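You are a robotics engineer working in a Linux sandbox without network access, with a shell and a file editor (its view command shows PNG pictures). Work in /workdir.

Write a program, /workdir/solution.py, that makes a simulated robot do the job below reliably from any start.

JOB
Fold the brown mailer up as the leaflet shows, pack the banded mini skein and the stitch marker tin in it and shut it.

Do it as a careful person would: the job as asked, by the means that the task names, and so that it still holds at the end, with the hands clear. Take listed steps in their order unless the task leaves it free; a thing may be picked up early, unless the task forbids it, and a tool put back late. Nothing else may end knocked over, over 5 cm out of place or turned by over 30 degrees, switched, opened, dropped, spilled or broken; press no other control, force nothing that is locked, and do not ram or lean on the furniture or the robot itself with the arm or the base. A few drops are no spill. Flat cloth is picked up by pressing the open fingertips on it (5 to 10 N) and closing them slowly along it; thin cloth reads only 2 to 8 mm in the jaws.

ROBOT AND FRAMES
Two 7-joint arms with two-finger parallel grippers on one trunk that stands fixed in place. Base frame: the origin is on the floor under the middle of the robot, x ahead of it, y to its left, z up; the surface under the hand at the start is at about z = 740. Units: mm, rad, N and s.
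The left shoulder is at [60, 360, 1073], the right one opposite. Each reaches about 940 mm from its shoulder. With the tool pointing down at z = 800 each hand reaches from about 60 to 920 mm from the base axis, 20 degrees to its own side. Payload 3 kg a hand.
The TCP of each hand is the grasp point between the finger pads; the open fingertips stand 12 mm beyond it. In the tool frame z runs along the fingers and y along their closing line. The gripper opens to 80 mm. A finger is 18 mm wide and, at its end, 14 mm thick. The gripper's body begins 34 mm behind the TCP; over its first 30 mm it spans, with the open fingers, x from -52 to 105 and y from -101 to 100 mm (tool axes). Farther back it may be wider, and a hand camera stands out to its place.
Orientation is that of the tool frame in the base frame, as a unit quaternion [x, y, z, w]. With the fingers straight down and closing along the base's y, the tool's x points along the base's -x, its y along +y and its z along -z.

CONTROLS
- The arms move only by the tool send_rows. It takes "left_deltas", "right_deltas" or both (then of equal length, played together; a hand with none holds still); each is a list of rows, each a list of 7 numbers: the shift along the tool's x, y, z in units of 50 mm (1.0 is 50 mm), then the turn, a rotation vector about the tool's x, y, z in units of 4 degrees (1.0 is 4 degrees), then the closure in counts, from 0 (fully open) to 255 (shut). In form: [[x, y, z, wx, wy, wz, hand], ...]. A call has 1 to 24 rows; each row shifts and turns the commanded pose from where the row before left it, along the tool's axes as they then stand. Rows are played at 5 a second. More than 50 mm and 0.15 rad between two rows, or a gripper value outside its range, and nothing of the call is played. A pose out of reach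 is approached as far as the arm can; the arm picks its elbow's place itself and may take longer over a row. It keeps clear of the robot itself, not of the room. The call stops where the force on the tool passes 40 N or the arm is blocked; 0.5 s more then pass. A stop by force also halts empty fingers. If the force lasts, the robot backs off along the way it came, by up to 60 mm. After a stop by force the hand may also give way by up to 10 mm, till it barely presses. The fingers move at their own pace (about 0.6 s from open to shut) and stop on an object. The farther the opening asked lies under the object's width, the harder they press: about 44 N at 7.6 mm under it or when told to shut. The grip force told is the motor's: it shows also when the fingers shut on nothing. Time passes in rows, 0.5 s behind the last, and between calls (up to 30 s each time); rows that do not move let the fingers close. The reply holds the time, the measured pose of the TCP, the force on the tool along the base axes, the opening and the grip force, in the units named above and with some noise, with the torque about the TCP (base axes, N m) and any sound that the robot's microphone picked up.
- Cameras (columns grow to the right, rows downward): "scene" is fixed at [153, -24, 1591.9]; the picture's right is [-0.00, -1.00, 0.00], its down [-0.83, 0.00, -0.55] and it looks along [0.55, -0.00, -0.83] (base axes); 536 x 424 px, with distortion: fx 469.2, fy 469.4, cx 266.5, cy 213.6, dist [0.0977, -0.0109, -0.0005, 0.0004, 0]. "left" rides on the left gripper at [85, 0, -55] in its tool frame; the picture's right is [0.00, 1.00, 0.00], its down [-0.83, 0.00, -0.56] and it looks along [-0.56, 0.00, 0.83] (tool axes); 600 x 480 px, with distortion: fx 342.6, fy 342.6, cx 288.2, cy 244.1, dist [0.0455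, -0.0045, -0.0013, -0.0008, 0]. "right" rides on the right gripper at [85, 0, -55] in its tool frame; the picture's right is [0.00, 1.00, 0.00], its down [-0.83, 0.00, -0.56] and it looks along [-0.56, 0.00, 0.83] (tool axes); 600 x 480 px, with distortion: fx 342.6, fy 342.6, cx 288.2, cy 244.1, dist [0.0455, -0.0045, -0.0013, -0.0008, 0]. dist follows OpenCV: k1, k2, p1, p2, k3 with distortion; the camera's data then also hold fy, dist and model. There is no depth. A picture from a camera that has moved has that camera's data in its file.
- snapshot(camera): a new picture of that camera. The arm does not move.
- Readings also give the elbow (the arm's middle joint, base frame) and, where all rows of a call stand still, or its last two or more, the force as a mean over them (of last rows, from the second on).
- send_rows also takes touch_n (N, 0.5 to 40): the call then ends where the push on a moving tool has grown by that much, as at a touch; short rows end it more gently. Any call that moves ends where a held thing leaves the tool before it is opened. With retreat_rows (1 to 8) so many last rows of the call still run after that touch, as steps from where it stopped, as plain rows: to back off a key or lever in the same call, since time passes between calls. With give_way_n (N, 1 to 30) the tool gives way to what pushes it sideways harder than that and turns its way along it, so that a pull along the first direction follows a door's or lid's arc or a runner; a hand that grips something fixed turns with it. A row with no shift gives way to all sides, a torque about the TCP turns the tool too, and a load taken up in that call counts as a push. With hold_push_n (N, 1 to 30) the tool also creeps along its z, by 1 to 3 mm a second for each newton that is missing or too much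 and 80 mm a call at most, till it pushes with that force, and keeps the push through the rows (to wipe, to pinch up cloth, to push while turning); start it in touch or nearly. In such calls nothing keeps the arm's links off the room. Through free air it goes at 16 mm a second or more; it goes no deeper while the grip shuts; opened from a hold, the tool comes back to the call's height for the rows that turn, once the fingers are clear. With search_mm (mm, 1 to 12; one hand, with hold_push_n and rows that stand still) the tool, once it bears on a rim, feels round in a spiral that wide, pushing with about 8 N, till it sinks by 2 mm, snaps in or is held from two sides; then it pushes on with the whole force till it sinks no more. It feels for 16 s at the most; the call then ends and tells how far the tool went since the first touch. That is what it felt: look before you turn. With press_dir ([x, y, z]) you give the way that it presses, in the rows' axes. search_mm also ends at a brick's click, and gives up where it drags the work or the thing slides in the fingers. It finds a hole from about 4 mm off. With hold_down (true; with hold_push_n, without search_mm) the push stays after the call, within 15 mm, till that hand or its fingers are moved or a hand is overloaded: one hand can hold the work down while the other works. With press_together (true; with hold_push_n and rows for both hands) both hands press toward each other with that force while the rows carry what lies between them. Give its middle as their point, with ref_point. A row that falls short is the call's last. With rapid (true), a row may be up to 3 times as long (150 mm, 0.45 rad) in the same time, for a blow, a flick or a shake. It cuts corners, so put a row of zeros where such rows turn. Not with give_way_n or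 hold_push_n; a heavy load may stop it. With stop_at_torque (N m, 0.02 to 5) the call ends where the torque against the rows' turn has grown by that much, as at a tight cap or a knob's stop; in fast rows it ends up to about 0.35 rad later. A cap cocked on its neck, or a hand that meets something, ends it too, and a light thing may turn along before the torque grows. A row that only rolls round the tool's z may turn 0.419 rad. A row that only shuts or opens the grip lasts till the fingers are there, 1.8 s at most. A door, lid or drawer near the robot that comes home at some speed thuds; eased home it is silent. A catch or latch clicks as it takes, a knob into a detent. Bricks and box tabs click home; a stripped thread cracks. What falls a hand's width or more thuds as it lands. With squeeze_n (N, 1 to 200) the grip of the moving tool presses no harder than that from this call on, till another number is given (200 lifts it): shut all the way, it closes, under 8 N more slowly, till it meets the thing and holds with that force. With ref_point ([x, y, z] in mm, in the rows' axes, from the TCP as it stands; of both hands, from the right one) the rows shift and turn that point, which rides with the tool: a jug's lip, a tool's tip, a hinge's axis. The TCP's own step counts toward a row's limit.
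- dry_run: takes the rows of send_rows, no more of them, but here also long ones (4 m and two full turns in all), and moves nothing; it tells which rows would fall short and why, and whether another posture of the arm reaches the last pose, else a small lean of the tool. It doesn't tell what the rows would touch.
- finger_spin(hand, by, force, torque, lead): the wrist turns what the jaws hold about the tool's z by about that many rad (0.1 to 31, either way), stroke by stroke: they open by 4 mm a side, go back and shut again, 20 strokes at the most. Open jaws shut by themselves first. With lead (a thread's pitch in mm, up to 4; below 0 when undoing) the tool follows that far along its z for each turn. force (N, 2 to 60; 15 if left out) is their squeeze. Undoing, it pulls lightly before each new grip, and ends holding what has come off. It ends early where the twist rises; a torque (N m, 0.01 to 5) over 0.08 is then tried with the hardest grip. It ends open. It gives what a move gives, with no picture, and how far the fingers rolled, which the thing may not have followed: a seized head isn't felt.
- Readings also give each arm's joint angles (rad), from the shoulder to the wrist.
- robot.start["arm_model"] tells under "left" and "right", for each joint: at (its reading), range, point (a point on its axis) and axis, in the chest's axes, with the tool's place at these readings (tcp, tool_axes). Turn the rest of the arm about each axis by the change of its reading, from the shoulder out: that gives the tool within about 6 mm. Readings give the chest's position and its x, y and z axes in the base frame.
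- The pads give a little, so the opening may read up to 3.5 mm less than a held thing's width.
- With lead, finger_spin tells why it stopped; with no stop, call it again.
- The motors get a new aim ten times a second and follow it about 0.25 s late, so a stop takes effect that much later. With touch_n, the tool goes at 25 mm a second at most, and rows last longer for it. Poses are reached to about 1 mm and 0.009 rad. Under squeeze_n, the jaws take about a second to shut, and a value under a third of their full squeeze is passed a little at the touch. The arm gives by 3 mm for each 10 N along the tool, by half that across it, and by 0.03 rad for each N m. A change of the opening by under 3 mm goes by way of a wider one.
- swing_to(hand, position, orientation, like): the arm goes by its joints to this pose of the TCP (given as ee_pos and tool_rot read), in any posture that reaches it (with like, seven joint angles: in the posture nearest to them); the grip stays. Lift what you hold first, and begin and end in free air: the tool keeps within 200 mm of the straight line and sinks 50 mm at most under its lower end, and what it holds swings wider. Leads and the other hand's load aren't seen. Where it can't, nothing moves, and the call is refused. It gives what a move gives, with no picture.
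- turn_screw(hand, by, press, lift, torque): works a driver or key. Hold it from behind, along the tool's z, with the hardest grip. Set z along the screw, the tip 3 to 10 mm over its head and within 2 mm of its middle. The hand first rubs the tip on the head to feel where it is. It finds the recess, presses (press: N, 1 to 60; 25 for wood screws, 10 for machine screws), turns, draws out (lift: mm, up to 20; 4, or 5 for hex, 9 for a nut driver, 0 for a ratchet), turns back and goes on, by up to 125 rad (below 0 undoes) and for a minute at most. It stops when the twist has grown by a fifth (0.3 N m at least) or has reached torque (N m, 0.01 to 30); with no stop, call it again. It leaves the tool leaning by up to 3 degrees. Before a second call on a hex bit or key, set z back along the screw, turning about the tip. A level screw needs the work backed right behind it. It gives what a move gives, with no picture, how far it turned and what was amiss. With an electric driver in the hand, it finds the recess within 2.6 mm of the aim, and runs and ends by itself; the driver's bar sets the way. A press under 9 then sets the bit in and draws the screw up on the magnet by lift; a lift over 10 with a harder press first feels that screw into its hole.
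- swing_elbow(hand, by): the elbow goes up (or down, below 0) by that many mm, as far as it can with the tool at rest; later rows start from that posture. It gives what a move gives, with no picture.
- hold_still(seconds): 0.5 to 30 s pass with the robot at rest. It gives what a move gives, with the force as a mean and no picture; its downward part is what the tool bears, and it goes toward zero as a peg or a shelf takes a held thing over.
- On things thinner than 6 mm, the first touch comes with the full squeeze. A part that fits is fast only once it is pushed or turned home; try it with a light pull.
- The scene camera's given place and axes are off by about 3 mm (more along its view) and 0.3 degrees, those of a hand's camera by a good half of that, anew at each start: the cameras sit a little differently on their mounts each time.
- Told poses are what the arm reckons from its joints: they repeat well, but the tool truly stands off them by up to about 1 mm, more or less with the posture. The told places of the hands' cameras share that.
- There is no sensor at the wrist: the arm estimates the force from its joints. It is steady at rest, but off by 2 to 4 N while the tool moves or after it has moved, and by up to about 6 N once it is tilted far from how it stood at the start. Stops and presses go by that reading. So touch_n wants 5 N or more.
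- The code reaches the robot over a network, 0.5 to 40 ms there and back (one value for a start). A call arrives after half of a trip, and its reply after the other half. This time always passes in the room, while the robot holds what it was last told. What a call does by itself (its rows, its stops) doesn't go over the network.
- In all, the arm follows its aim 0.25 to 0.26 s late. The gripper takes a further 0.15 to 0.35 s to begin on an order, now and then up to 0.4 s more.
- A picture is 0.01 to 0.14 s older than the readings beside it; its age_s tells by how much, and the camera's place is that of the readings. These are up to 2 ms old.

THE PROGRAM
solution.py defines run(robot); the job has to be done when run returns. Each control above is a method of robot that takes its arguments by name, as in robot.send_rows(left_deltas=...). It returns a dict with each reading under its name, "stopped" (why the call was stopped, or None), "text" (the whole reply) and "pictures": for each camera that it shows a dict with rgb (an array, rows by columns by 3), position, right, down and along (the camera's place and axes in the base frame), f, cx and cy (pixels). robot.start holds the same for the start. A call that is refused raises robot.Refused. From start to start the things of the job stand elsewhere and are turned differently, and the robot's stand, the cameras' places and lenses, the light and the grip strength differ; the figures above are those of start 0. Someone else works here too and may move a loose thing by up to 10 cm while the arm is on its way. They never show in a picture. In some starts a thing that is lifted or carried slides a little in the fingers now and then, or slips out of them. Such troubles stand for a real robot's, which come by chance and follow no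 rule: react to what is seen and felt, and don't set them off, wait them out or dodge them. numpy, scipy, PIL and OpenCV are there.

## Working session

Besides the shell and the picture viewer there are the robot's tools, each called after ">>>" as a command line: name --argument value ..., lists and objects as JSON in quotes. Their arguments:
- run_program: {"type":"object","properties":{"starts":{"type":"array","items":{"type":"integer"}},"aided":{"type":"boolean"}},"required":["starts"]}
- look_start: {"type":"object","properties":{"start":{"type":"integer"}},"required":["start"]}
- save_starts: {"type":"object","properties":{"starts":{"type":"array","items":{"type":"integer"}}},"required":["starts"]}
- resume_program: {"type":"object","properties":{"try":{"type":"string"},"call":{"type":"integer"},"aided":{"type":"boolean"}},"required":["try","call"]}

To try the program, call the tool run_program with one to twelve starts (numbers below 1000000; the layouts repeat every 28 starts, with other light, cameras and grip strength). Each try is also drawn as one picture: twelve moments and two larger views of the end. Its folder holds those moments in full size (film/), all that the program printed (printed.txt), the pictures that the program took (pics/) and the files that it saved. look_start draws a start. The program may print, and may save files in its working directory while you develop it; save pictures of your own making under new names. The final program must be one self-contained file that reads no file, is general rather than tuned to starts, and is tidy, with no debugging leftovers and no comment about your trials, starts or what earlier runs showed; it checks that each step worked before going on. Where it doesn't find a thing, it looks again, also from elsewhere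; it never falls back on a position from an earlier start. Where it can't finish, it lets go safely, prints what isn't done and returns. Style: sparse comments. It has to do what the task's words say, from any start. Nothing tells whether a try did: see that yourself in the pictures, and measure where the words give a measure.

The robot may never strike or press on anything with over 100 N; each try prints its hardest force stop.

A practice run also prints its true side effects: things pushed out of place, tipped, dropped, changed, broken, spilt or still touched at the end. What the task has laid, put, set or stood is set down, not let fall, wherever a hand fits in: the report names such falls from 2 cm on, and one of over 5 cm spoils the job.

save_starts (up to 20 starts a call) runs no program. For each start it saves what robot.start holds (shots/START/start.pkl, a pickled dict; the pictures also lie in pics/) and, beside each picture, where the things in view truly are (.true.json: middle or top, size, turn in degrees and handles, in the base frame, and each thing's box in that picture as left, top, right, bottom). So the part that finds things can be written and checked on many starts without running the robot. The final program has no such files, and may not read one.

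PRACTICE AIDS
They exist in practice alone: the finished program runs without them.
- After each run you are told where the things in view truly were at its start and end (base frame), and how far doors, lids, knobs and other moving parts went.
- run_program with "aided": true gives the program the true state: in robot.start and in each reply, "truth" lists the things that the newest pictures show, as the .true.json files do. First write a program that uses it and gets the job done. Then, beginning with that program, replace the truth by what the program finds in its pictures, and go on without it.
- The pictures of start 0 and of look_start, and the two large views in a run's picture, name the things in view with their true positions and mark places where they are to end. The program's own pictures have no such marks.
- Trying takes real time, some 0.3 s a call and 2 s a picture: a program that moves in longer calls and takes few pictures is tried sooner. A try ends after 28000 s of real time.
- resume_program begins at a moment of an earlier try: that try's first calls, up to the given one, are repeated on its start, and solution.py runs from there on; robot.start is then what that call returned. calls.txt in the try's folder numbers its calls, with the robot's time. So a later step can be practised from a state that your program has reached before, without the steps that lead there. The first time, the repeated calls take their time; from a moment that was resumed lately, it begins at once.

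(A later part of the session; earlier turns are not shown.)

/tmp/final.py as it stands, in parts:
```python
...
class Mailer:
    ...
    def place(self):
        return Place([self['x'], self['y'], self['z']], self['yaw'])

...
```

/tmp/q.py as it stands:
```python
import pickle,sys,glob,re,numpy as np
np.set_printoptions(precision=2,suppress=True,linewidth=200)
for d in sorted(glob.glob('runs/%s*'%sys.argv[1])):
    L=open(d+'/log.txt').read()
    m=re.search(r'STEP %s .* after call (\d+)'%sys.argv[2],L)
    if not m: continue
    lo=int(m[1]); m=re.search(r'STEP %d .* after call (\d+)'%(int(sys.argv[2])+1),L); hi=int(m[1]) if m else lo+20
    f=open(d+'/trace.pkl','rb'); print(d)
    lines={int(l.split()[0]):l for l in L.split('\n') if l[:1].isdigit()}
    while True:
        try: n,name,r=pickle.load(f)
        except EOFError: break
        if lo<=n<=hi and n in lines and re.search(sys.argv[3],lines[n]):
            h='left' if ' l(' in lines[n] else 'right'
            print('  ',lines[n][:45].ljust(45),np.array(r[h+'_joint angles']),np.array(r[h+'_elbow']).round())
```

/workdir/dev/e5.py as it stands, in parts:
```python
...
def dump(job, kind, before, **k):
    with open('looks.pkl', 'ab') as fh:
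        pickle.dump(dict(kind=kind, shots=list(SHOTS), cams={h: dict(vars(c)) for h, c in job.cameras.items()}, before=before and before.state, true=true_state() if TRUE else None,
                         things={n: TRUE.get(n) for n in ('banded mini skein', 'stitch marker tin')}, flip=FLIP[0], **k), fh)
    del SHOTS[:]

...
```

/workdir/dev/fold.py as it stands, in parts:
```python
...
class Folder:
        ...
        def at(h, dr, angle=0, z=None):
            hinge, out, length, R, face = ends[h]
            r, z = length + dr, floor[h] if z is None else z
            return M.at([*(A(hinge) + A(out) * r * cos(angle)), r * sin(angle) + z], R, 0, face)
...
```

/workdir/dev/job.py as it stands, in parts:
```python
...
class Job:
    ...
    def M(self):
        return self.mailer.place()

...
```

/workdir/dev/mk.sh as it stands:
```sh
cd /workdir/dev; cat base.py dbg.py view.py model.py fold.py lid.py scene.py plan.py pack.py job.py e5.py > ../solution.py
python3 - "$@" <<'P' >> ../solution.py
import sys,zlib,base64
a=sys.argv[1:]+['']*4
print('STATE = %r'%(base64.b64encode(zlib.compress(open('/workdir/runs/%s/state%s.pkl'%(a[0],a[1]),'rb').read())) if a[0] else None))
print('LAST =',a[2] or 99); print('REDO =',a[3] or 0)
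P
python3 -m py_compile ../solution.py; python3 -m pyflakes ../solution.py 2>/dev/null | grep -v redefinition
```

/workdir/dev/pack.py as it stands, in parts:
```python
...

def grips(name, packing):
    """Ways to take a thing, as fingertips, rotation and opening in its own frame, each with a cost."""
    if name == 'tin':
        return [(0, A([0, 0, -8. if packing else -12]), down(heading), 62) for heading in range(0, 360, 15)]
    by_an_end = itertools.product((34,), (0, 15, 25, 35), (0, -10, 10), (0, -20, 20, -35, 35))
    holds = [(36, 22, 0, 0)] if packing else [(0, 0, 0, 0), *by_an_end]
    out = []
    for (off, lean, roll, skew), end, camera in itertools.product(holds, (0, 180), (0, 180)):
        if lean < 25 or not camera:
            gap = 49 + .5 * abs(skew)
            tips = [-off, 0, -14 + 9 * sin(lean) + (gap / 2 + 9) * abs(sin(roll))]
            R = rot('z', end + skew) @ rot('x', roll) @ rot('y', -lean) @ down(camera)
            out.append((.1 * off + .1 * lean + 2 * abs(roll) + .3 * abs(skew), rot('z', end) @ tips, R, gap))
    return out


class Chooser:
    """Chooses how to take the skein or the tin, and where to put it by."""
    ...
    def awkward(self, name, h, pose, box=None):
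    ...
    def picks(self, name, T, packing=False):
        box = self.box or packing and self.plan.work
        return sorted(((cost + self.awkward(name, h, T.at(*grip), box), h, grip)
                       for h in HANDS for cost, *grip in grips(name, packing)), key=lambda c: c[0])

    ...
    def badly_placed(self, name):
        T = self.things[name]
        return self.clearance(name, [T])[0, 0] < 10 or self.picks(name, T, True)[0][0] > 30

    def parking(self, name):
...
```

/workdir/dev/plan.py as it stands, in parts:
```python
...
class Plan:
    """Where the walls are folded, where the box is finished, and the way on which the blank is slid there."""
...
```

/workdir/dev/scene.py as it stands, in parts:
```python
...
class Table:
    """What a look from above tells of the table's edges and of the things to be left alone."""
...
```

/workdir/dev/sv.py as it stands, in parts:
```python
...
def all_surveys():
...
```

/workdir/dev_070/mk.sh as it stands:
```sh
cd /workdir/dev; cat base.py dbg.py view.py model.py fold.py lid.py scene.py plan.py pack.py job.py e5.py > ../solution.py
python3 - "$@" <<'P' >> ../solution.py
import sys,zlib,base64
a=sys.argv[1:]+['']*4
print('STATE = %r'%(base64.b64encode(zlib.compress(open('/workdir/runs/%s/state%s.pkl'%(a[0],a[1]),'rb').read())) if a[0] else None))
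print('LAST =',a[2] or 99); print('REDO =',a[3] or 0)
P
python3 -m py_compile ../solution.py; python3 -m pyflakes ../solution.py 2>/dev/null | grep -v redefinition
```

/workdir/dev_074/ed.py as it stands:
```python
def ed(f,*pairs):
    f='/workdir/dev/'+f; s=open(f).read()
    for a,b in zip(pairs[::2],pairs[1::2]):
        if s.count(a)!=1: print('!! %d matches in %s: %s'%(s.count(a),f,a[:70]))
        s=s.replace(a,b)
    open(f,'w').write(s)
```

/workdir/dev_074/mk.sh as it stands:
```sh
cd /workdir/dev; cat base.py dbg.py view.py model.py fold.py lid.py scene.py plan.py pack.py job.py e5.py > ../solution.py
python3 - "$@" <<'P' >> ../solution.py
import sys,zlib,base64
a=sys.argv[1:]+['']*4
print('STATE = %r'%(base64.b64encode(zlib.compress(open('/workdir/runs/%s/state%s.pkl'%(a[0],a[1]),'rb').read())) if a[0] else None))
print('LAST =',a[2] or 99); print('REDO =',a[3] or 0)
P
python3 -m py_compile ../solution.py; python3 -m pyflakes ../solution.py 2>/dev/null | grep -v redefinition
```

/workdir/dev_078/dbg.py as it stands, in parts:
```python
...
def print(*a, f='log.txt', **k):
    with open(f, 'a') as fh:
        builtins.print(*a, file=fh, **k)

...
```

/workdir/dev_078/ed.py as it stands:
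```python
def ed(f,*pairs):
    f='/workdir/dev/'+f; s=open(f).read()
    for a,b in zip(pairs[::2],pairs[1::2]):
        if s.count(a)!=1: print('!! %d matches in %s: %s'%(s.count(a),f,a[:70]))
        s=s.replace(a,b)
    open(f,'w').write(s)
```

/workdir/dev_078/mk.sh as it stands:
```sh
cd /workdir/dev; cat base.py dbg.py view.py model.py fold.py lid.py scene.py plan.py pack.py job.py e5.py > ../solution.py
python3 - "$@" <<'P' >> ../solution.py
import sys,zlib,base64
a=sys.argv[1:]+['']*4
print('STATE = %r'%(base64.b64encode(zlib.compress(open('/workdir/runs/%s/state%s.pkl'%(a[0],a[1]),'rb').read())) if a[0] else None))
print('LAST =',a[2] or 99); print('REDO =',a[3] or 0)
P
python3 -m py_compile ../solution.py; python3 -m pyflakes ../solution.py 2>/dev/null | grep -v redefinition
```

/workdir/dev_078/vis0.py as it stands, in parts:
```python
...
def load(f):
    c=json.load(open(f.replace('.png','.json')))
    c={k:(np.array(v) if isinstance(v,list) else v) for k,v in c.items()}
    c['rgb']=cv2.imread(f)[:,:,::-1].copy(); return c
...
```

>>> resume_program --try "080_start332342" --call 281 --aided true

```text
start 332342: the program ran to its end; ended at 998 s after 213 calls; force stops 0; side effects: none; picture: runs/082_start332342/film.png
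truly, at the start (base frame, mm): brown mailer middle [411.0, 291.0, 741.0], turned -53.0 degrees; banded mini skein middle [412.0, 589.0, 752.0], turned -20.0 degrees; brown mailer inside top [414.0, 294.0, 743.0], turned -53.0 degrees; stitch marker tin middle [389.0, 12.0, 749.0], turned 51.0 degrees; brown mailer left outer wall middle [334.0, 393.0, 741.0], turned to -0.0 degrees (shut 90.0, open 0.0); brown mailer left wall top middle [312.0, 422.0, 741.0], turned to 0.0 degrees (shut 90.0, open 0.0); brown mailer left back ear middle [411.0, 434.0, 741.0], turned to 0.0 degrees (shut 90.0, open 0.0); brown mailer left inner wall middle [290.0, 451.0, 741.0], turned to 0.0 degrees (shut 90.0, open 0.0); brown mailer left front ear middle [273.0, 330.0, 741.0], turned to -0.0 degrees (shut 90.0, open 0.0); brown mailer back wall middle [481.0, 344.0, 741.0], turned to -0.0 degrees (shut 90.0, open 0.0); brown mailer left lid wing middle [485.0, 481.0, 741.0], turned to 0.0 degrees (shut 90.0, open 0.0); brown mailer front wall middle [341.0, 239.0, 741.0], turned to 0.0 degrees (shut 90.0, open 0.0); brown mailer lid middle [549.0, 396.0, 741.0], turned to -0.0 degrees (shut 90.0, open 0.0); brown mailer right front ear middle [411.0, 149.0, 741.0], turned to -0.0 degrees (shut 90.0, open 0.0); brown mailer right inner wall middle [531.0, 132.0, 741.0], turned to 0.0 degrees (shut 90.0, open 0.0); brown mailer right wall top middle [509.0, 160.0, 741.0], turned to 0.0 degrees (shut 90.0, open 0.0)
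truly, at the end (base frame, mm): brown mailer left wall top middle [454.0, 220.0, 809.0], turned to 88.8 degrees (shut 90.0, open 0.0); brown mailer right wall top middle [488.0, 42.0, 809.0], turned to 88.3 degrees (shut 90.0, open 0.0); brown mailer left lid wing middle [460.0, 211.0, 782.0], turned to 93.0 degrees (shut 90.0, open 0.0); brown mailer left outer wall middle [453.0, 223.0, 775.0], turned to 89.6 degrees (shut 90.0, open 0.0); brown mailer left front ear middle [423.0, 214.0, 774.0], turned to 89.5 degrees (shut 90.0, open 0.0); brown mailer left inner wall middle [454.0, 216.0, 776.0], turned to 90.6 degrees (shut 90.0, open 0.0); brown mailer right front ear middle [457.0, 37.0, 774.0], turned to 89.5 degrees (shut 90.0, open 0.0); brown mailer right lid wing middle [490.0, 52.0, 782.0], turned to 91.5 degrees (shut 90.0, open 0.0); brown mailer right outer wall middle [488.0, 39.0, 775.0], turned to 89.6 degrees (shut 90.0, open 0.0); brown mailer right inner wall middle [487.0, 46.0, 776.0], turned to 91.1 degrees (shut 90.0, open 0.0); brown mailer lid middle [474.0, 132.0, 807.0], turned to 93.4 degrees (shut 90.0, open 0.0); brown mailer tuck flap middle [422.0, 122.0, 775.0], turned to 86.0 degrees (shut 90.0, open 0.0); brown mailer front wall middle [417.0, 121.0, 775.0], turned to 88.7 degrees (shut 90.0, open 0.0); brown mailer back wall middle [524.0, 141.0, 775.0], turned to 88.7 degrees (shut 90.0, open 0.0); mailer leaflet middle [806.0, 224.0, 873.0], turned -95.0 degrees
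truly, parts that move: brown mailer left outer wall turns from 90 (shut) to 0 (open) degrees: -0 at the start, -0 to 89.6 on the way, 89.6 at the end; brown mailer left wall top turns from 90 (shut) to 0 (open) degrees: 0 at the start, 0 to 89.1 on the way, 88.8 at the end; brown mailer left back ear turns from 90 (shut) to 0 (open) degrees: 0 at the start, 0 to 89.5 on the way, 89.5 at the end; brown mailer left inner wall turns from 90 (shut) to 0 (open) degrees: 0 at the start, 0 to 90.6 on the way, 90.6 at the end; brown mailer left front ear turns from 90 (shut) to 0 (open) degrees: -0 at the start, -0 to 89.5 on the way, 89.5 at the end; brown mailer back wall turns from 90 (shut) to 0 (open) degrees: -0 at the start, -0 to 88.7 on the way, 88.7 at the end; brown mailer left lid wing turns from 90 (shut) to 0 (open) degrees: 0 at the start, -1.8 to 159.3 on the way, 93 at the end; brown mailer front wall turns from 90 (shut) to 0 (open) degrees: 0 at the start, 0 to 88.8 on the way, 88.7 at the end
Hitch: out of reach: row 6 (row 6: joint 6 at its end (1 is at the shoulder); short by 5.0 mm and 0.0 rad)
Hitch: out of reach: row 6 (row 6: joint 6 at its end (1 is at the shoulder); short by 4.0 mm and 0.0 rad)
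The mailer is folded, packed and shut.
```

```bash
cd /workdir; python3 /tmp/q.py 082 7 ' pack | set_down'; grep -v DRIFT runs/082_start332342/log.txt | sed -n '/STEP 11/,$p' | cut -c1-200
```

```text
runs/082_start332342
   15 589s pack l(-250 -78 183.0)w14.4 |S 348 39 [-0.18 -0.53  0.19  2.98  0.16  0.69 -1.11] [ -24.  329. 1387.]
   21 604s pack l(6 12 95.4)w14.4 rbe=89 |S 486  [-1.47 -0.76  2.03  2.71 -0.35 -0.58  0.14] [ 108.  110. 1277.]
   22 606s set_down l(6 12 95.5)w14.4            [-1.46 -0.76  2.03  2.71 -0.35 -0.58  0.14] [ 108.  110. 1277.]
   23 608s set_down l(6 13 84.1)w14.4 |S 486 158 [-1.59 -0.68  2.23  2.71 -0.07 -0.58 -0.14] [ 131.  124. 1287.]
   24 613s set_down l(-319 22 301.3)w14.4 |S 427 [-0.54 -0.42  0.39  2.54 -0.08  1.01 -0.71] [  24.  302. 1392.]
   25 617s set_down l(-448 25 32.9)w14.4 |S 409  [-0.7   0.42  0.24  2.34 -0.57  0.75 -0.32] [ 227.  475. 1329.]
   27 620s set_down l(-447 27 7.1)w14.4 |S 412 5 [-0.68  0.49  0.22  2.31 -0.61  0.72 -0.28] [ 242.  485. 1313.]
   28 621s set_down l(-447 27 7.1)w22.1 |S 411 5 [-0.68  0.49  0.22  2.31 -0.61  0.72 -0.28] [ 242.  485. 1313.]
   29 622s set_down l(-447 27 7.1)w55.0          [-0.68  0.49  0.22  2.31 -0.61  0.72 -0.28] [ 242.  485. 1313.]
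   30 623s set_down l(-447 27 31.6)w55.0         [-0.69  0.42  0.24  2.34 -0.57  0.75 -0.32] [ 229.  475. 1328.]
   59 670s pack l(-249 -79 182.5)w14.1 |S 348 39 [-0.18 -0.53  0.2   2.98  0.16  0.69 -1.11] [ -24.  328. 1387.]
   65 686s pack l(7 13 95.2)w13.8 |S 488 160 816 [-1.47 -0.77  2.03  2.7  -0.35 -0.58  0.15] [ 108.  108. 1275.]
   66 687s set_down l(7 13 95.2)w13.8            [-1.46 -0.77  2.03  2.7  -0.35 -0.58  0.15] [ 108.  108. 1275.]
   67 689s set_down l(5 13 82.1)w13.8 |S 489 161 [-1.61 -0.68  2.24  2.7  -0.05 -0.57 -0.15] [ 133.  124. 1287.]
   68 694s set_down l(-372 25 300.4)w13.8 |S 419 [-0.65 -0.31  0.38  2.42 -0.13  1.14 -0.68] [  61.  322. 1397.]
   69 697s set_down l(-446 27 32.3)w13.8 |S 410  [-0.74  0.43  0.28  2.33 -0.57  0.77 -0.29] [ 227.  480. 1327.]
   71 701s set_down l(-447 29 6.7)w13.8 |S 411 5 [-0.72  0.5   0.25  2.3  -0.61  0.74 -0.26] [ 241.  490. 1311.]
   72 702s set_down l(-447 29 6.6)w23.0          [-0.72  0.5   0.25  2.3  -0.61  0.74 -0.26] [ 241.  490. 1311.]
   73 703s set_down l(-447 29 6.6)w54.7          [-0.72  0.5   0.25  2.3  -0.61  0.74 -0.26] [ 241.  490. 1311.]
   74 704s set_down l(-447 28 30.7)w54.7         [-0.73  0.44  0.27  2.32 -0.57  0.77 -0.29] [ 228.  481. 1326.]
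   104 752s pack l(-249 -79 183.4)w16.0 |S 354 3 [-0.   -0.53 -0.03  2.98 -0.02  0.68 -1.9 ] [ -27.  362. 1388.]
   110 767s pack l(-4 13 95.4)w16.0 |S 490 111 8 [-0.2   0.32  0.77  2.49 -1.73  0.75  0.29] [ 224.  334. 1354.]
   111 768s set_down l(-4 13 95.4)w16.0          [-0.2   0.32  0.77  2.49 -1.73  0.75  0.28] [ 224.  334. 1354.]
   112 771s set_down l(-4 13 70.5)w16.0 |S 490 1 [-0.17  0.41  0.73  2.47 -1.8   0.8   0.34] [ 248.  336. 1339.]
   113 772s set_down l(-3 14 70.5)w22.1 |S 491 1 [-0.17  0.41  0.73  2.47 -1.81  0.8   0.35] [ 248.  336. 1339.]
   114 773s set_down l(-3 14 70.5)w41.0 |S 494 1 [-0.17  0.41  0.73  2.47 -1.81  0.8   0.35] [ 248.  336. 1339.]
   115 774s set_down l(-3 13 95.8)w41.0          [-0.19  0.32  0.76  2.49 -1.73  0.74  0.29] [ 223.  334. 1355.]
   116 776s pack l(-169 -89 268.1)w41.0          [ 0.09 -0.69  0.14  2.84  0.12  0.99 -1.76] [ -80.  361. 1368.]
STEP 11 shutting the lid after call 201
202 968s tuck_in l(-24 37 90.3)w75.5 r(16 -54 165.1)w0.0 lid=40 |M 474 128 741 y-83 t0|S 486 144 755 y999 t99 
203 972s tuck_in l(-22 32 86.8)w75.5 r(15 -42 100.6)w0.0 lid=50 tuck=116 |M 476 129 741 y-81 t0|T 470 87 752 y90 t0 
204 974s tuck_in l(-21 25 78.9)F(-3 2 5)w75.8 r(16 -54 72.9)w0.0 lid=67 tuck=108 |S 487 147 755 y999 t99 
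205 976s tuck_in r(148 -108 149.0)w0.0 tuck=102 |M 474 131 741 y-80 t0|S 485 147 755 y999 t99 
206 981s tuck_in l(-19 25 63.0)w75.5 lid=93 tuck=86 |M 471 131 741 y-79 t0|S 482 148 755 y999 t99|T 467 86 752 y92 t0 
208 993s tuck_in l(-15 89 136.6)w75.5  
209 996s stand l(-194 -20 269.8)w79.4 r(198 -48 269.4)w80.0  
LOOK  -0.5 1.6 0.6 
The mailer is folded, packed and shut.
```

```bash
cd /workdir/dev; cat sv.py; sed -n 1,40p pk7.py
```

```text
from env import *
LEAF=pickle.load(open('/workdir/dev/leaf.pkl','rb'))
def survey_of(d):
    d=glob.glob('/workdir/runs/'+d)[0] if d[0]!='/' else d
    st=int(d.split('start')[1])%28
    s=pickle.load(open(d+'/state0.pkl','rb')); f=open(d+'/looks.pkl','rb'); L=pickle.load(f); cam={h:Camera() for h in HANDS}
    for h in HANDS: vars(cam[h]).update(L['cams'][h])
    sh=L['shots']; sh=sh[len(sh)//2:] if s['mirror']<0 else sh
    V=[View(*x,cam[h]) for h,x in sh]; m=find_blank(V); th={n:find_thing(n,V) for n in WIDTH}
    c,yaw=LEAF[st]; k=s['mirror']
    return V,m,th,Place([c[0],c[1]*k,740],yaw if k>0 else 180-yaw),k
def all_surveys():
    if os.path.exists('/tmp/surveys.pkl'): return pickle.load(open('/tmp/surveys.pkl','rb'))
    o={}
    for d in sorted(glob.glob('/workdir/runs/0[5-9]*'))[::-1]:
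        st=int(d.split('start')[1])%28
        if st in o or not os.path.exists(d+'/state0.pkl') or 'CAL' not in open(d+'/log.txt').read(): continue
        S=survey_of(d)
        if S[1] and all(S[2].values()): o[st]=S
    pickle.dump(o,open('/tmp/surveys.pkl','wb')); return o
if __name__=='__main__':
    S=all_surveys(); print(sorted(S)); ims=[]
    for st in sorted(S):
        V,m,th,Lf,k=S[st]; T=Table(V,m,th)
        foot=Lf.world([(x,-96.5,0) for x in (-210,-100,0,100,210)]); top=Lf.world([(x,-96.5+.73*z,z) for x in (-210,210) for z in (60,150)])
        print(st,k,T.room(foot).round(),T.room(top).round())
        if st in (6,10,5,21,9,13):
            im=mosaic(V,T.points)[0].copy(); im[np.abs(T.distance)<5]=(255,0,0)
            cv2.polylines(im,[np.int32(T.pixel(foot))],False,(0,255,0),1); ims.append(im[::-1,::-1][:-75,20:-20])
    sheet(ims,3)
from env import *
seen=set(); ims=[]
for d in sorted(glob.glob('/workdir/runs/0[5-7]*'))[::-1]:
    st=int(d.split('start')[1])%28
    if st in seen or st%2!=int(sys.argv[1]) or not os.path.exists(d+'/state0.pkl') or 'CAL' not in open(d+'/log.txt').read(): continue
    c='/tmp/plan%d.pkl'%st
    if not os.path.exists(c):
        s=pickle.load(open(d+'/state0.pkl','rb')); f=open(d+'/looks.pkl','rb'); L=pickle.load(f); cam={h:Camera() for h in HANDS}
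        for h in HANDS: vars(cam[h]).update(L['cams'][h])
        sh=L['shots']; sh=sh[len(sh)//2:] if s['mirror']<0 else sh
        V=[View(*x,cam[h]) for h,x in sh]; m=find_blank(V); th={n:find_thing(n,V) for n in WIDTH}
        if not all(th.values()): print(st,'missing'); continue
        pickle.dump((Plan(Table(V,m,th),m.place(),(1,)),th),open(c,'wb'))
    p,th=pickle.load(open(c,'rb')); M=p.work
    seen.add(st); s='%d'%st
    for n in list(th):
        C=Chooser(p,th,[],None); c,h,g=C.picks(n,th[n],True)[0]; s+=' | %s %s %s %.0f'%(n,M.local(th[n].o)[:2].round(),h[0],c)
        if C.badly_placed(n):
            t=time.time(); c=C.picks(n,th[n])[0][0]; h,g,P=C.parking(n); s+=' -> %s %.0f to %s %.0f / %.0f clr %.0f (%.0fs)'%(h[0],c,M.local(P.o)[:2].round(),C.awkward(n,h,P.at(*g)),C.picks(n,P,True)[0][0],C.clearance(n,[P]).min(),time.time()-t); th[n]=P
    print(s.replace('. ',' ').replace('.]',']'))
```

```bash
cd /workdir/dev; cat > pk8.py <<'E'
from sv import *
S=all_surveys()
for st in sorted(S):
    if st%2!=int(sys.argv[1]): continue
    c='/tmp/planB%d.pkl'%st
    if not os.path.exists(c):
        V,m,th,Lf,k=S[st]; pickle.dump((Plan(Table(V,m,th),m.place(),(1,)),th),open(c,'wb'))
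    p,th=pickle.load(open(c,'rb')); M=p.work
    s='%d w%s'%(st,M.o[:2])
    for n in list(th):
        C=Chooser(p,th,[],None); c,h,g=C.picks(n,th[n],True)[0]; s+=' | %s %s%s %.0f'%(n[0],h[0],'A' if g[1][0,0]*g[0][0]<0 else '',c)
        if C.badly_placed(n):
            c=C.picks(n,th[n])[0][0]; h,g,P=C.parking(n); c2,h2,g2=C.picks(n,P,True)[0]; s+=' -> %s %.0f/%.0f then %s %.0f'%(h[0],c,C.awkward(n,h,P.at(*g)),h2[0],c2); th[n]=P
    print(s.replace('. ',' ').replace('.]',']'))
E
(python3 pk8.py 0 > /tmp/a0 & python3 pk8.py 1 > /tmp/a1; wait); cat /tmp/a0 /tmp/a1 | sort -n > /tmp/before
python3 - <<'E'
from ed import ed
ed('pack.py','def grips(name, packing):','def grips(name, h, packing):',
'''        if lean < 25 or not camera:
''','''        if lean < 25 if camera else not (packing and h == 'right'):
''','grips(name, packing)), key','grips(name, h, packing)), key')
E
(python3 pk8.py 0 > /tmp/a0 & python3 pk8.py 1 > /tmp/a1; wait); cat /tmp/a0 /tmp/a1 | sort -n > /tmp/after; cat /tmp/before; diff /tmp/before /tmp/after
```

```text
0 w[ 500 -110] | s l 88 -> l 17/4 then l 9 | t r 153 -> r 2/1 then r 1
1 w[500 -50] | s l 10 | t r 285 -> r 1/1 then r 0
2 w[ 500 -150] | s l 10 | t r 17 -> r 15/1 then r 1
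3 w[ 500 -150] | s l 10 | t r 159 -> r 1/3 then r 3
4 w[ 500 -110] | s r 84 -> r 8/2 then r 10 | t l 2 -> l 2/1 then l 1
5 w[ 500 -150] | s l 51 -> l 6/4 then l 11 | t r 8 -> r 4/1 then r 0
6 w[ 500 -150] | s lA 9 | t r 324 -> r 1/3 then r 3
7 w[ 500 -150] | s lA 543 -> l 28/5 then l 11 | t r 31 -> r 30/0 then r 0
8 w[ 500 -170] | s rA 8 | t r 362 -> r 1/3 then l 6
9 w[ 500 -110] | s l 9 -> l 1/0 then l 8 | t r 4 -> r 4/3 then r 3
10 w[ 480 -130] | s rA 7 | t r 3 -> r 2/3 then r 2
11 w[ 500 -150] | s l 8 | t r 26 -> r 24/1 then r 0
12 w[500 -70] | s lA 8 | t r 3 -> r 3/3 then r 10
13 w[ 500 -150] | s lA 17 | t r 53 -> r 3/1 then r 0
14 w[ 520 -110] | s l 7 | t r 61 -> r 1/27 then l 2
15 w[ 500 -150] | s r 321 -> l 25/5 then l 11 | t r 296 -> r 1/1 then r 0
16 w[ 500 -150] | s l 8 | t r 64 -> r 3/1 then r 1
17 w[ 500 -150] | s l 13 | t l 28 -> l 28/4 then l 3
18 w[ 500 -150] | s lA 8 | t r 4 -> r 4/3 then r 3
19 w[ 500 -150] | s l 6 -> l 1/3 then l 7 | t r 22 -> r 20/1 then r 0
20 w[ 500 -150] | s l 14 | t r 9 -> r 7/1 then r 1
21 w[ 500 -170] | s r 10 | t l 63 -> r 2/4 then l 5
22 w[ 500 -110] | s lA 10 | t r 3 -> r 3/3 then r 3
23 w[ 500 -110] | s l 8 | t r 186 -> r 2/3 then r 13
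24 w[ 500 -150] | s l 203 -> l 28/5 then l 9 | t l 36 -> l 36/3 then l 2
25 w[500 -50] | s lA 11 | t r 61 -> r 1/1 then r 1
26 w[ 500 -150] | s lA 117 -> l 2/1 then l 10 | t r 4 -> r 4/3 then r 17
27 w[ 500 -150] | s l 9 | t l 20 -> l 19/5 then l 7
5c5
< 4 w[ 500 -110] | s r 84 -> r 8/2 then r 10 | t l 2 -> l 2/1 then l 1
---
> 4 w[ 500 -110] | s r 84 -> r 8/1 then r 6 | t l 2 -> l 2/1 then l 1
9c9
< 8 w[ 500 -170] | s rA 8 | t r 362 -> r 1/3 then l 6
---
> 8 w[ 500 -170] | s r 9 | t r 362 -> r 1/3 then l 6
11c11
< 10 w[ 480 -130] | s rA 7 | t r 3 -> r 2/3 then r 2
---
> 10 w[ 480 -130] | s r 12 | t r 3 -> r 2/3 then r 2
```

```bash
cd /workdir/dev; python3 - <<'E'
from ed import ed
ed('pack.py','''        if lean < 25 if camera else not (packing and h == 'right'):
''','''        if lean < 25 or not camera:
''','''    out = []
    for (off, lean, roll, skew), end, camera in itertools.product(holds, (0, 180), (0, 180)):''','''    cameras, out = (180,) if packing and h == 'right' else (0, 180), []
    for (off, lean, roll, skew), end, camera in itertools.product(holds, (0, 180), cameras):''')
E
sh mk.sh 080_start558758 11; grep -v DRIFT ../runs/080_start558758/log.txt | sed -n '/STEP 5/,/STEP 7/p' | cut -c1-170
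```

```text
STEP 5 locking the first side after call 164
165 335s hold_front l(453 -105 37.7)w36.2  
166 337s hold_front l(453 -105 37.7)w2.6  
167 337s hold_front l(453 -99 38.2)w2.6  
168 341s raise_side r(463 -368 13.9)w50.0  
169 345s scoop r(471 -310 54.2)w50.2  
170 346s scoop r(469 -327 49.4)w13.9  
171 348s scoop r(469 -327 49.4)w2.6  
172 351s raise_side r(472 -302 97.8)w2.6  
173 353s raise_side r(481 -244 122.8)F(-3 -2 5)w2.8  
175 357s raise_side r(476 -283 113.0)w2.6  
176 359s raise_side r(475 -283 112.0)w49.9  
177 360s raise_side r(475 -282 146.9)w49.8  
178 361s roll_side r(465 -356 86.1)w49.8  
179 363s roll_side r(475 -279 82.6)w49.8  
180 366s roll_side r(481 -249 71.1)F(-0 -5 5)w49.4  
181 367s roll_side r(483 -221 65.0)w49.8  
182 368s roll_side l(453 -98 38.1)w29.6  
183 371s roll_side l(494 27 124.7)w80.0  
184 373s roll_side l(625 -47 117.6)w80.0  
185 378s roll_side l(540 -35 117.0)w80.0  
186 381s roll_side r(483 -228 36.3)w32.9  
187 382s roll_side r(482 -231 31.3)w26.2  
188 383s roll_side r(482 -237 29.9)F(-2 3 7)w8.6  
189 384s lock r(481 -238 29.7)F(-2 3 5)w8.6  
190 385s lock r(482 -238 29.3)F(-2 1 6)w9.6  
191 390s lock r(483 -238 24.0)F(-6 -2 30)w10.3  heard: click, click
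192 391s lock r(482 -239 23.8)w9.8  
193 392s roll_side r(482 -239 23.9)w29.8  
194 394s roll_side r(481 -238 110.3)w29.8  
195 395s roll_side r(412 -339 121.0)w29.8  
196 398s roll_side l(515 101 100.0)w80.0  
197 400s stand l(457 46 270.2)w80.0 r(406 -326 270.8)w80.0  
LOOK  x 501 y -149 yaw -97 back 88 right outer 90 right top 90 right inner 90
STEP 6 locking the second side after call 201
202 406s hold_front r(442 -188 38.2)w35.9  
203 408s hold_front r(442 -188 38.2)w2.6  
204 408s hold_front r(440 -187 38.2)w2.6  
205 413s raise_side l(525 70 13.4)w50.0  
206 416s scoop l(516 12 53.1)w50.2  
207 418s scoop l(519 28 48.4)w13.8  
208 420s scoop l(518 27 48.3)w3.0  
209 422s raise_side l(515 2 97.5)w2.8  
210 424s raise_side l(508 -55 121.1)w2.8  
212 428s raise_side l(512 -17 112.5)w2.8  
213 430s raise_side l(513 -16 112.2)w49.6  
214 431s raise_side l(513 -16 147.5)w49.6  
215 432s roll_side l(523 58 86.2)w49.6  
216 434s roll_side l(512 -19 82.8)w49.6  
217 437s roll_side l(509 -49 71.1)F(3 5 5)w49.1  
218 439s roll_side l(504 -78 65.5)w49.4  
219 440s roll_side r(440 -188 37.9)w30.6  
220 442s roll_side r(454 -227 110.2)w30.6  
221 443s roll_side r(453 -228 79.4)w0.0  
222 446s roll_side l(505 -71 36.5)w33.1  
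223 447s roll_side l(506 -68 31.0)w20.6  
224 448s roll_side l(507 -62 32.6)F(1 -3 6)w8.9  
225 449s lock l(507 -62 32.6)F(0 -3 7)w8.9  
226 451s lock l(507 -61 31.2)w9.4  
227 456s lock l(508 -62 24.1)F(-5 7 31)w10.0  heard: click, click
228 457s lock l(508 -62 24.2)F(1 -0 10)w9.6  
229 459s roll_side l(508 -62 24.4)w30.6  
230 460s roll_side l(505 -58 104.2)w30.6  
232 463s roll_side l(469 56 120.7)w30.6  
233 466s roll_side r(445 -395 100.4)w0.0  
234 468s stand l(459 45 270.5)w80.0 r(405 -326 270.4)w80.0  
LOOK  x 503 y -152 yaw -98 back 87 left outer 90 left top 90 left inner 90
STEP 7 packing the skein after call 238
```

>>> resume_program --try "080_start558758" --call 346 --aided true

```text
start 558758: the program ran to its end; ended at 741 s after 17 calls; force stops 0; side effects: none; picture: runs/083_start558758/film.png
truly, at the start (base frame, mm): brown mailer middle [407.0, -76.0, 741.0], turned -114.0 degrees; banded mini skein middle [643.0, 253.0, 752.0], turned -144.0 degrees; brown mailer inside top [411.0, -77.0, 743.0], turned -114.0 degrees; stitch marker tin middle [433.0, -323.0, 749.0], turned -76.0 degrees; brown mailer right lid wing middle [521.0, -244.0, 741.0], turned to 0.0 degrees (shut 90.0, open 0.0); brown mailer tuck flap middle [640.0, -181.0, 741.0], turned to -0.0 degrees (shut 90.0, open 0.0); brown mailer lid middle [565.0, -147.0, 741.0], turned to -0.0 degrees (shut 90.0, open 0.0); brown mailer right back ear middle [439.0, -215.0, 741.0], turned to 0.0 degrees (shut 90.0, open 0.0); brown mailer left inner wall middle [489.0, 107.0, 741.0], turned to 0.0 degrees (shut 90.0, open 0.0); brown mailer left wall top middle [474.0, 74.0, 741.0], turned to 0.0 degrees (shut 90.0, open 0.0); brown mailer left outer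 wall middle [459.0, 40.0, 741.0], turned to -0.0 degrees (shut 90.0, open 0.0); brown mailer back wall middle [487.0, -112.0, 741.0], turned to -0.0 degrees (shut 90.0, open 0.0); brown mailer left back ear middle [532.0, -7.0, 741.0], turned to 0.0 degrees (shut 90.0, open 0.0); brown mailer right wall top middle [340.0, -225.0, 741.0], turned to 0.0 degrees (shut 90.0, open 0.0); brown mailer right inner wall middle [325.0, -258.0, 741.0], turned to 0.0 degrees (shut 90.0, open 0.0); brown mailer left front ear middle [375.0, 63.0, 741.0], turned to -0.0 degrees (shut 90.0, open 0.0)
truly, at the end (base frame, mm): brown mailer right wall top middle [479.0, -243.0, 809.0], turned to 88.5 degrees (shut 90.0, open 0.0); brown mailer left wall top middle [509.0, -65.0, 809.0], turned to 89.5 degrees (shut 90.0, open 0.0); brown mailer right front ear middle [447.0, -238.0, 775.0], turned to 89.4 degrees (shut 90.0, open 0.0); brown mailer left front ear middle [477.0, -60.0, 775.0], turned to 89.4 degrees (shut 90.0, open 0.0); brown mailer right lid wing middle [486.0, -236.0, 782.0], turned to 89.1 degrees (shut 90.0, open 0.0); brown mailer right outer wall middle [479.0, -246.0, 775.0], turned to 89.6 degrees (shut 90.0, open 0.0); brown mailer right inner wall middle [480.0, -239.0, 776.0], turned to 90.9 degrees (shut 90.0, open 0.0); brown mailer left outer wall middle [510.0, -62.0, 775.0], turned to 89.6 degrees (shut 90.0, open 0.0); brown mailer left lid wing middle [512.0, -75.0, 782.0], turned to 92.9 degrees (shut 90.0, open 0.0); brown mailer left inner wall middle [508.0, -69.0, 776.0], turned to 89.9 degrees (shut 90.0, open 0.0); brown mailer lid middle [498.0, -155.0, 807.0], turned to 94.1 degrees (shut 90.0, open 0.0); brown mailer front wall middle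 [439.0, -145.0, 775.0], turned to 85.8 degrees (shut 90.0, open 0.0); brown mailer tuck flap middle [445.0, -146.0, 775.0], turned to 85.1 degrees (shut 90.0, open 0.0); brown mailer back wall middle [549.0, -163.0, 775.0], turned to 88.1 degrees (shut 90.0, open 0.0); mailer leaflet middle [852.0, 14.0, 873.0], turned -88.0 degrees
truly, parts that move: brown mailer right lid wing turns from 90 (shut) to 0 (open) degrees: 0 at the start, -1 to 158.6 on the way, 89.1 at the end; brown mailer tuck flap turns from 90 (shut) to 0 (open) degrees: -0 at the start, -10.3 to 115.2 on the way, 85.1 at the end; brown mailer lid turns from 90 (shut) to 0 (open) degrees: -0 at the start, -16.9 to 94.1 on the way, 94.1 at the end; brown mailer right back ear turns from 90 (shut) to 0 (open) degrees: 0 at the start, -1 to 139.4 on the way, 89.5 at the end; brown mailer left inner wall turns from 90 (shut) to 0 (open) degrees: 0 at the start, 0 to 113.7 on the way, 89.9 at the end; brown mailer left wall top turns from 90 (shut) to 0 (open) degrees: 0 at the start, -4 to 97.8 on the way, 89.5 at the end; brown mailer left outer wall turns from 90 (shut) to 0 (open) degrees: -0 at the start, -0.1 to 90.5 on the way, 89.6 at the end; brown mailer back wall turns from 90 (shut) to 0 (open) degrees: -0 at the start, -0.1 to 135.1 on the way, 88.1 at the end
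The mailer is folded, packed and shut.
```

```bash
cd /workdir; grep -v DRIFT runs/083_start558758/log.txt | cut -c1-260; ls runs/083_start558758 runs/083_start558758/pics
```

```text
1 706s stand l(-188 -70 269.8)w79.4 r(188 -66 270.0)w80.0 lid=32 tuck=55 lfe=89 rfe=89 lo=90 lt=90 li=90 ro=90 rt=88 ri=91 lw=93 rw=89 |M 501 -152 741 y-97 t0|S 513 -148 755 y999 t99|T 478 -190 752 y-127 t0 
LOOK  0.4 0.2 0.5 
STEP 11 shutting the lid after call 5
6 712s tuck_in l(-14 -54 165.5)w0.0 r(24 37 90.3)w76.1 F=86 B=88 lid=41 rbe=90  
7 716s tuck_in l(-15 -42 101.5)w0.0 r(24 32 87.0)F(-1 4 4)w76.2 lid=50 tuck=115 |S 513 -150 755 y999 t99 
8 718s tuck_in l(-15 -53 73.3)w0.0 r(22 25 79.0)w76.2 lid=68 tuck=108 |M 501 -154 742 y-99 t0|T 476 -192 752 y-129 t0 
9 720s tuck_in l(-146 -106 149.6)w0.0 tuck=99 |S 511 -150 755 y999 t99|T 474 -192 752 y-128 t0 
10 725s tuck_in r(21 27 63.2)w76.0 lid=94 tuck=85 |M 494 -154 741 y-99 t0|S 506 -150 755 y999 t99|T 469 -194 752 y-129 t0 
12 737s tuck_in r(19 91 136.1)w76.0 lbe=90  
13 740s stand l(-187 -70 269.6)w79.7 r(188 -53 270.0)w80.0  
LOOK  1.0 0.1 -0.5 front 92(86)
The mailer is folded, packed and shut.
runs/083_start558758:
calls.txt
film
film.png
log.txt
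looks.pkl
pics
printed.txt
solution.py
state11.pkl
trace.pkl

runs/083_start558758/pics:
396_right.json
396_right.png
400_left.json
400_left.png
401_right.json
401_right.png
413_left.json
413_left.png
414_right.json
414_right.png
```

View /workdir/runs/083_start558758/film.png

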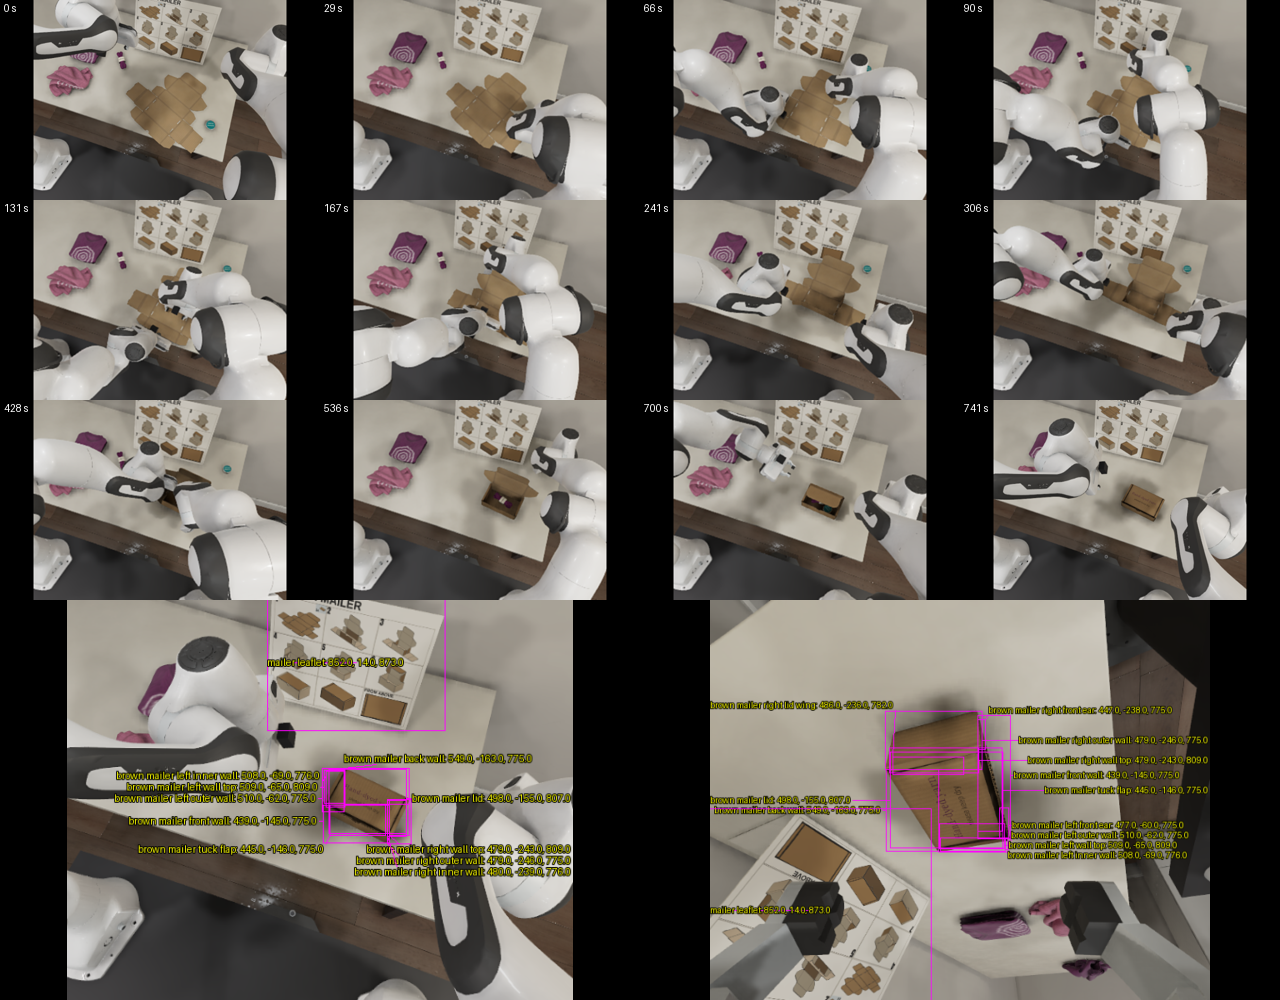

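```bash
cd /workdir; for d in runs/079* runs/080*; do echo $d $(sed -n '/STEP 1 /,/STEP 2 /p' $d/log.txt | grep -E "LOOK" | cut -c1-70) $(sed -n '/STEP 1 /,/STEP 2 /p' $d/log.txt | grep -E "fold_front|fold_back" | awk '{printf "%s ",$2}'); done; grep -h -o " F=[0-9]*" runs/07[5-8]*/log.txt | head -0; for d in runs/07[5-8]*; do echo $d $(grep -E -o "STEP [0-9]+| F=[0-9]*" $d/log.txt | tr -d '\n' | sed 's/STEP /|/g' | cut -c1-250); done | head -12
```

```text
runs/079_start157928 LOOK x 397 y -251 yaw -114 front 92 back 74 lid 0 tuck 16 left front 137s 138s 145s 149s 152s 181s 183s 184s 187s 195s 198s
runs/079_start233621 LOOK x 478 y -170 yaw -101 front 89 back 76 lid -2 tuck 13 left front 136s 143s 147s 150s 178s 180s 182s 184s 192s 195s
runs/079_start285532 LOOK x 470 y -130 yaw -100 front 91 back 77 lid -8 tuck 13 left front 127s 134s 139s 141s 172s 174s 176s 178s 186s 189s
runs/079_start617272 LOOK x 408 y -68 yaw -105 front 92 back 76 lid -1 tuck 16 left front 155s 156s 163s 168s 170s 199s 201s 203s 205s 213s 216s
runs/079_start678058 LOOK x 349 y -211 yaw -105 front 92 back 76 lid -5 tuck 7 left front 190s 192s 198s 203s 206s 234s 236s 238s 240s 248s 251s
runs/079_start745035 LOOK x 467 y -130 yaw -99 front 90 back 75 lid -2 tuck 13 left front 136s 142s 147s 150s 178s 181s 182s 184s 193s 195s
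runs/079_start769362 LOOK x 469 y -186 yaw -113 front 91 back 75 lid -1 tuck 14 left front 172s 178s 183s 186s 215s 217s 219s 221s 230s 232s
runs/079_start786197 LOOK x 441 y -110 yaw -96 front 92 back 76 lid -2 tuck 15 left front 176s 182s 187s 190s 218s 220s 222s 224s 232s 235s
runs/080_start215100 LOOK x 386 y -88 yaw -99 front 91 back 75 lid -3 tuck 16 left front e 163s 164s 170s 175s 178s 206s 208s 210s 212s 221s 223s
runs/080_start332342 LOOK x 337 y -167 yaw -110 front 91 back 74 lid 1 tuck 15 left front 186s 187s 194s 198s 201s 230s 232s 234s 236s 245s 247s
runs/080_start362102 LOOK x 386 y -106 yaw -99 front 92 back 75 lid -5 tuck 16 left front 124s 126s 132s 137s 139s 168s 171s 172s 174s 183s 185s
runs/080_start558758 LOOK x 406 y -108 yaw -99 front 92 back 76 lid -4 tuck 16 left front 124s 124s 131s 136s 138s 167s 169s 171s 173s 182s 184s
runs/080_start559545 LOOK x 405 y -211 yaw -105 front 90 back 76 lid -5 tuck 16 left front 142s 143s 150s 154s 157s 186s 188s 189s 192s 200s 202s
runs/080_start61174 LOOK x 446 y -88 yaw -100 front 90 back 75 lid -1 tuck 14 left front 140s 146s 151s 154s 182s 184s 186s 188s 197s 199s
runs/075_start236851 F=20|1 F=22 F=132 F=148 F=150 F=152
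runs/076_start110967 |7 F=90
runs/077_start110967 |7 F=90|8
runs/078_start126056 |0 F=20|1 F=22 F=133 F=148 F=150 F=121 F=90|2|3|4|5|6|7|8|9|10|11
runs/078_start236851 |0 F=20|1 F=22 F=133 F=148 F=150 F=121 F=90|2|3|4|5|6|7|8|9|10|11
runs/078_start334073 |0 F=19|1 F=21 F=134 F=132 F=129 F=71 F=134 F=148 F=150 F=122 F=91|2|3 F=89|4|5|6|7|8|9|10|11
runs/078_start54698 |0 F=20|1 F=22 F=133 F=148 F=120 F=89|2 F=90|3|4|5|6|7|8|9|10|11
runs/078_start781797 |0 F=21|1 F=133 F=148 F=150 F=152 F=124 F=91|2|3|4|5 F=87|6 F=90|7|8|9|10|11
runs/078_start794722 |0 F=19|1 F=133 F=148 F=150 F=152 F=122 F=91|2 F=90|3|4|5|6|7|8|9|10|11
runs/078_start80672 |0 F=19|1 F=22 F=133 F=148 F=150 F=152 F=124 F=91|2|3|4|5|6|7|8|9|10|11
runs/078_start86850 |0 F=20|1 F=132 F=148 F=150 F=121 F=90|2|3|4|5|6|7|8|9|10|11
```

```bash
cd /workdir/dev; sh mk.sh 080_start558758 5 8
```

```text
(no output)
```

>>> resume_program --try "080_start558758" --call 164 --aided true

```text
start 558758: the program ran to its end; ended at 589 s after 143 calls; force stops 0; side effects: none; picture: runs/084_start558758/film.png
truly, at the start (base frame, mm): brown mailer middle [407.0, -76.0, 741.0], turned -114.0 degrees; banded mini skein middle [643.0, 253.0, 752.0], turned -144.0 degrees; brown mailer inside top [411.0, -77.0, 743.0], turned -114.0 degrees; stitch marker tin middle [433.0, -323.0, 749.0], turned -76.0 degrees; brown mailer right lid wing middle [521.0, -244.0, 741.0], turned to 0.0 degrees (shut 90.0, open 0.0); brown mailer tuck flap middle [640.0, -181.0, 741.0], turned to -0.0 degrees (shut 90.0, open 0.0); brown mailer lid middle [565.0, -147.0, 741.0], turned to -0.0 degrees (shut 90.0, open 0.0); brown mailer right back ear middle [439.0, -215.0, 741.0], turned to 0.0 degrees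 (shut 90.0, open 0.0); brown mailer left inner wall middle [489.0, 107.0, 741.0], turned to 0.0 degrees (shut 90.0, open 0.0); brown mailer left wall top middle [474.0, 74.0, 741.0], turned to 0.0 degrees (shut 90.0, open 0.0); brown mailer left outer wall middle [459.0, 40.0, 741.0], turned to -0.0 degrees (shut 90.0, open 0.0); brown mailer back wall middle [487.0, -112.0, 741.0], turned to -0.0 degrees (shut 90.0, open 0.0); brown mailer left back ear middle [532.0, -7.0, 741.0], turned to 0.0 degrees (shut 90.0, open 0.0); brown mailer right wall top middle [340.0, -225.0, 741.0], turned to 0.0 degrees (shut 90.0, open 0.0); brown mailer right inner wall middle [325.0, -258.0, 741.0], turned to 0.0 degrees (shut 90.0, open 0.0); brown mailer left front ear middle [375.0, 63.0, 741.0], turned to -0.0 degrees (shut 90.0, open 0.0)
truly, at the end (base frame, mm): brown mailer middle [501.0, -150.0, 741.0], turned -98.0 degrees; banded mini skein middle [521.0, -160.0, 755.0]; brown mailer inside top [505.0, -150.0, 743.0], turned -98.0 degrees; stitch marker tin middle [499.0, -110.0, 752.0], turned -129.0 degrees; brown mailer left lid wing middle [581.0, -53.0, 860.0], turned to 1.3 degrees (shut 90.0, open 0.0); brown mailer right lid wing middle [553.0, -265.0, 860.0], turned to 0.0 degrees (shut 90.0, open 0.0); brown mailer left wall top middle [513.0, -61.0, 809.0], turned to 88.7 degrees (shut 90.0, open 0.0); brown mailer right wall top middle [489.0, -239.0, 809.0], turned to 88.6 degrees (shut 90.0, open 0.0); brown mailer tuck flap middle [571.0, -159.0, 942.0], turned to 15.5 degrees (shut 90.0, open 0.0); brown mailer left outer wall middle [514.0, -57.0, 775.0], turned to 89.6 degrees (shut 90.0, open 0.0); brown mailer right outer wall middle [489.0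, -243.0, 775.0], turned to 89.6 degrees (shut 90.0, open 0.0); brown mailer left inner wall middle [513.0, -64.0, 776.0], turned to 90.7 degrees (shut 90.0, open 0.0); brown mailer right inner wall middle [490.0, -236.0, 776.0], turned to 90.8 degrees (shut 90.0, open 0.0); brown mailer lid middle [567.0, -159.0, 860.0], turned to -3.9 degrees (shut 90.0, open 0.0); brown mailer left back ear middle [546.0, -65.0, 775.0], turned to 89.4 degrees (shut 90.0, open 0.0); brown mailer right back ear middle [521.0, -244.0, 775.0], turned to 89.4 degrees (shut 90.0, open 0.0)
truly, parts that move: brown mailer right lid wing turns from 90 (shut) to 0 (open) degrees: 0 at the start, 0 to 0.1 on the way, 0 at the end; brown mailer tuck flap turns from 90 (shut) to 0 (open) degrees: -0 at the start, -10.3 to 90.5 on the way, 15.5 at the end; brown mailer lid turns from 90 (shut) to 0 (open) degrees: -0 at the start, -16.9 to 12.2 on the way, -3.9 at the end; brown mailer right back ear turns from 90 (shut) to 0 (open) degrees: 0 at the start, -1 to 139.4 on the way, 89.4 at the end; brown mailer left inner wall turns from 90 (shut) to 0 (open) degrees: 0 at the start, 0 to 131.8 on the way, 90.7 at the end; brown mailer left wall top turns from 90 (shut) to 0 (open) degrees: 0 at the start, -4.1 to 89.8 on the way, 88.7 at the end; brown mailer left outer wall turns from 90 (shut) to 0 (open) degrees: -0 at the start, -0 to 90.5 on the way, 89.6 at the end; brown mailer back wall turns from 90 (shut) to 0 (open) degrees: -0 at the start, -0.1 to 135.1 on the way, 85.7 at the end
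The mailer is folded, packed and shut.
```

```bash
cd /workdir; grep -v DRIFT runs/084_start558758/log.txt | grep -E "STEP| F=| B=" | cut -c1-200; grep -v DRIFT runs/080_start558758/log.txt | sed -n '/STEP 7/,/STEP 11/p' | grep -E "F\(|STEP|LOOK|heard|set_down" | cut -c1-160
```

```text
STEP 5 locking the first side after call 5
6 338s hold_front l(-44 -54 38.4)w36.2 F=90 B=64 lid=-5  
9 344s raise_side r(221 -6 14.2)w50.0 B=65  
26 379s roll_side l(-119 29 117.8)w80.0 B=86 lw=2  
STEP 6 locking the second side after call 43
STEP 7 packing the skein after call 85
STEP 8 packing the tin after call 113
STEP 7 packing the skein after call 238
LOOK  x 502 y -152 yaw -98
255 506s set_down l(515 -159 95.9)w14.8  
256 508s set_down l(515 -158 70.7)w14.8  
257 509s set_down l(515 -158 70.7)w22.4  
258 510s set_down l(515 -158 70.7)w41.3  
259 511s set_down l(514 -159 95.6)w41.3  
LOOK  x 502 y -151 yaw -98
STEP 8 packing the tin after call 266
LOOK  x 503 y -152 yaw -98
284 561s set_down r(475 -188 42.1)w46.4  
285 563s set_down r(476 -187 18.8)w46.4  
286 565s set_down r(489 -189 18.5)w46.4  
287 566s set_down r(489 -189 18.5)w46.9  
288 568s set_down r(489 -189 18.5)w53.9  
289 568s set_down r(489 -189 42.9)w53.9  
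LOOK  x 507 y -152 yaw -97
STEP 9 creasing the flaps of the lid after call 296
LOOK  x 502 y -151 yaw -97 tuck 56 right wing 88
STEP 10 lowering the lid after call 323
326 654s take_tuck r(543 -215 193.8)F(0 2 9)w2.6  
335 682s bend_hinge r(434 -202 117.6)F(-0 3 6)w2.6  
LOOK  x 502 y -151 yaw -96 lid 31 left wing 92
STEP 11 shutting the lid after call 346
```

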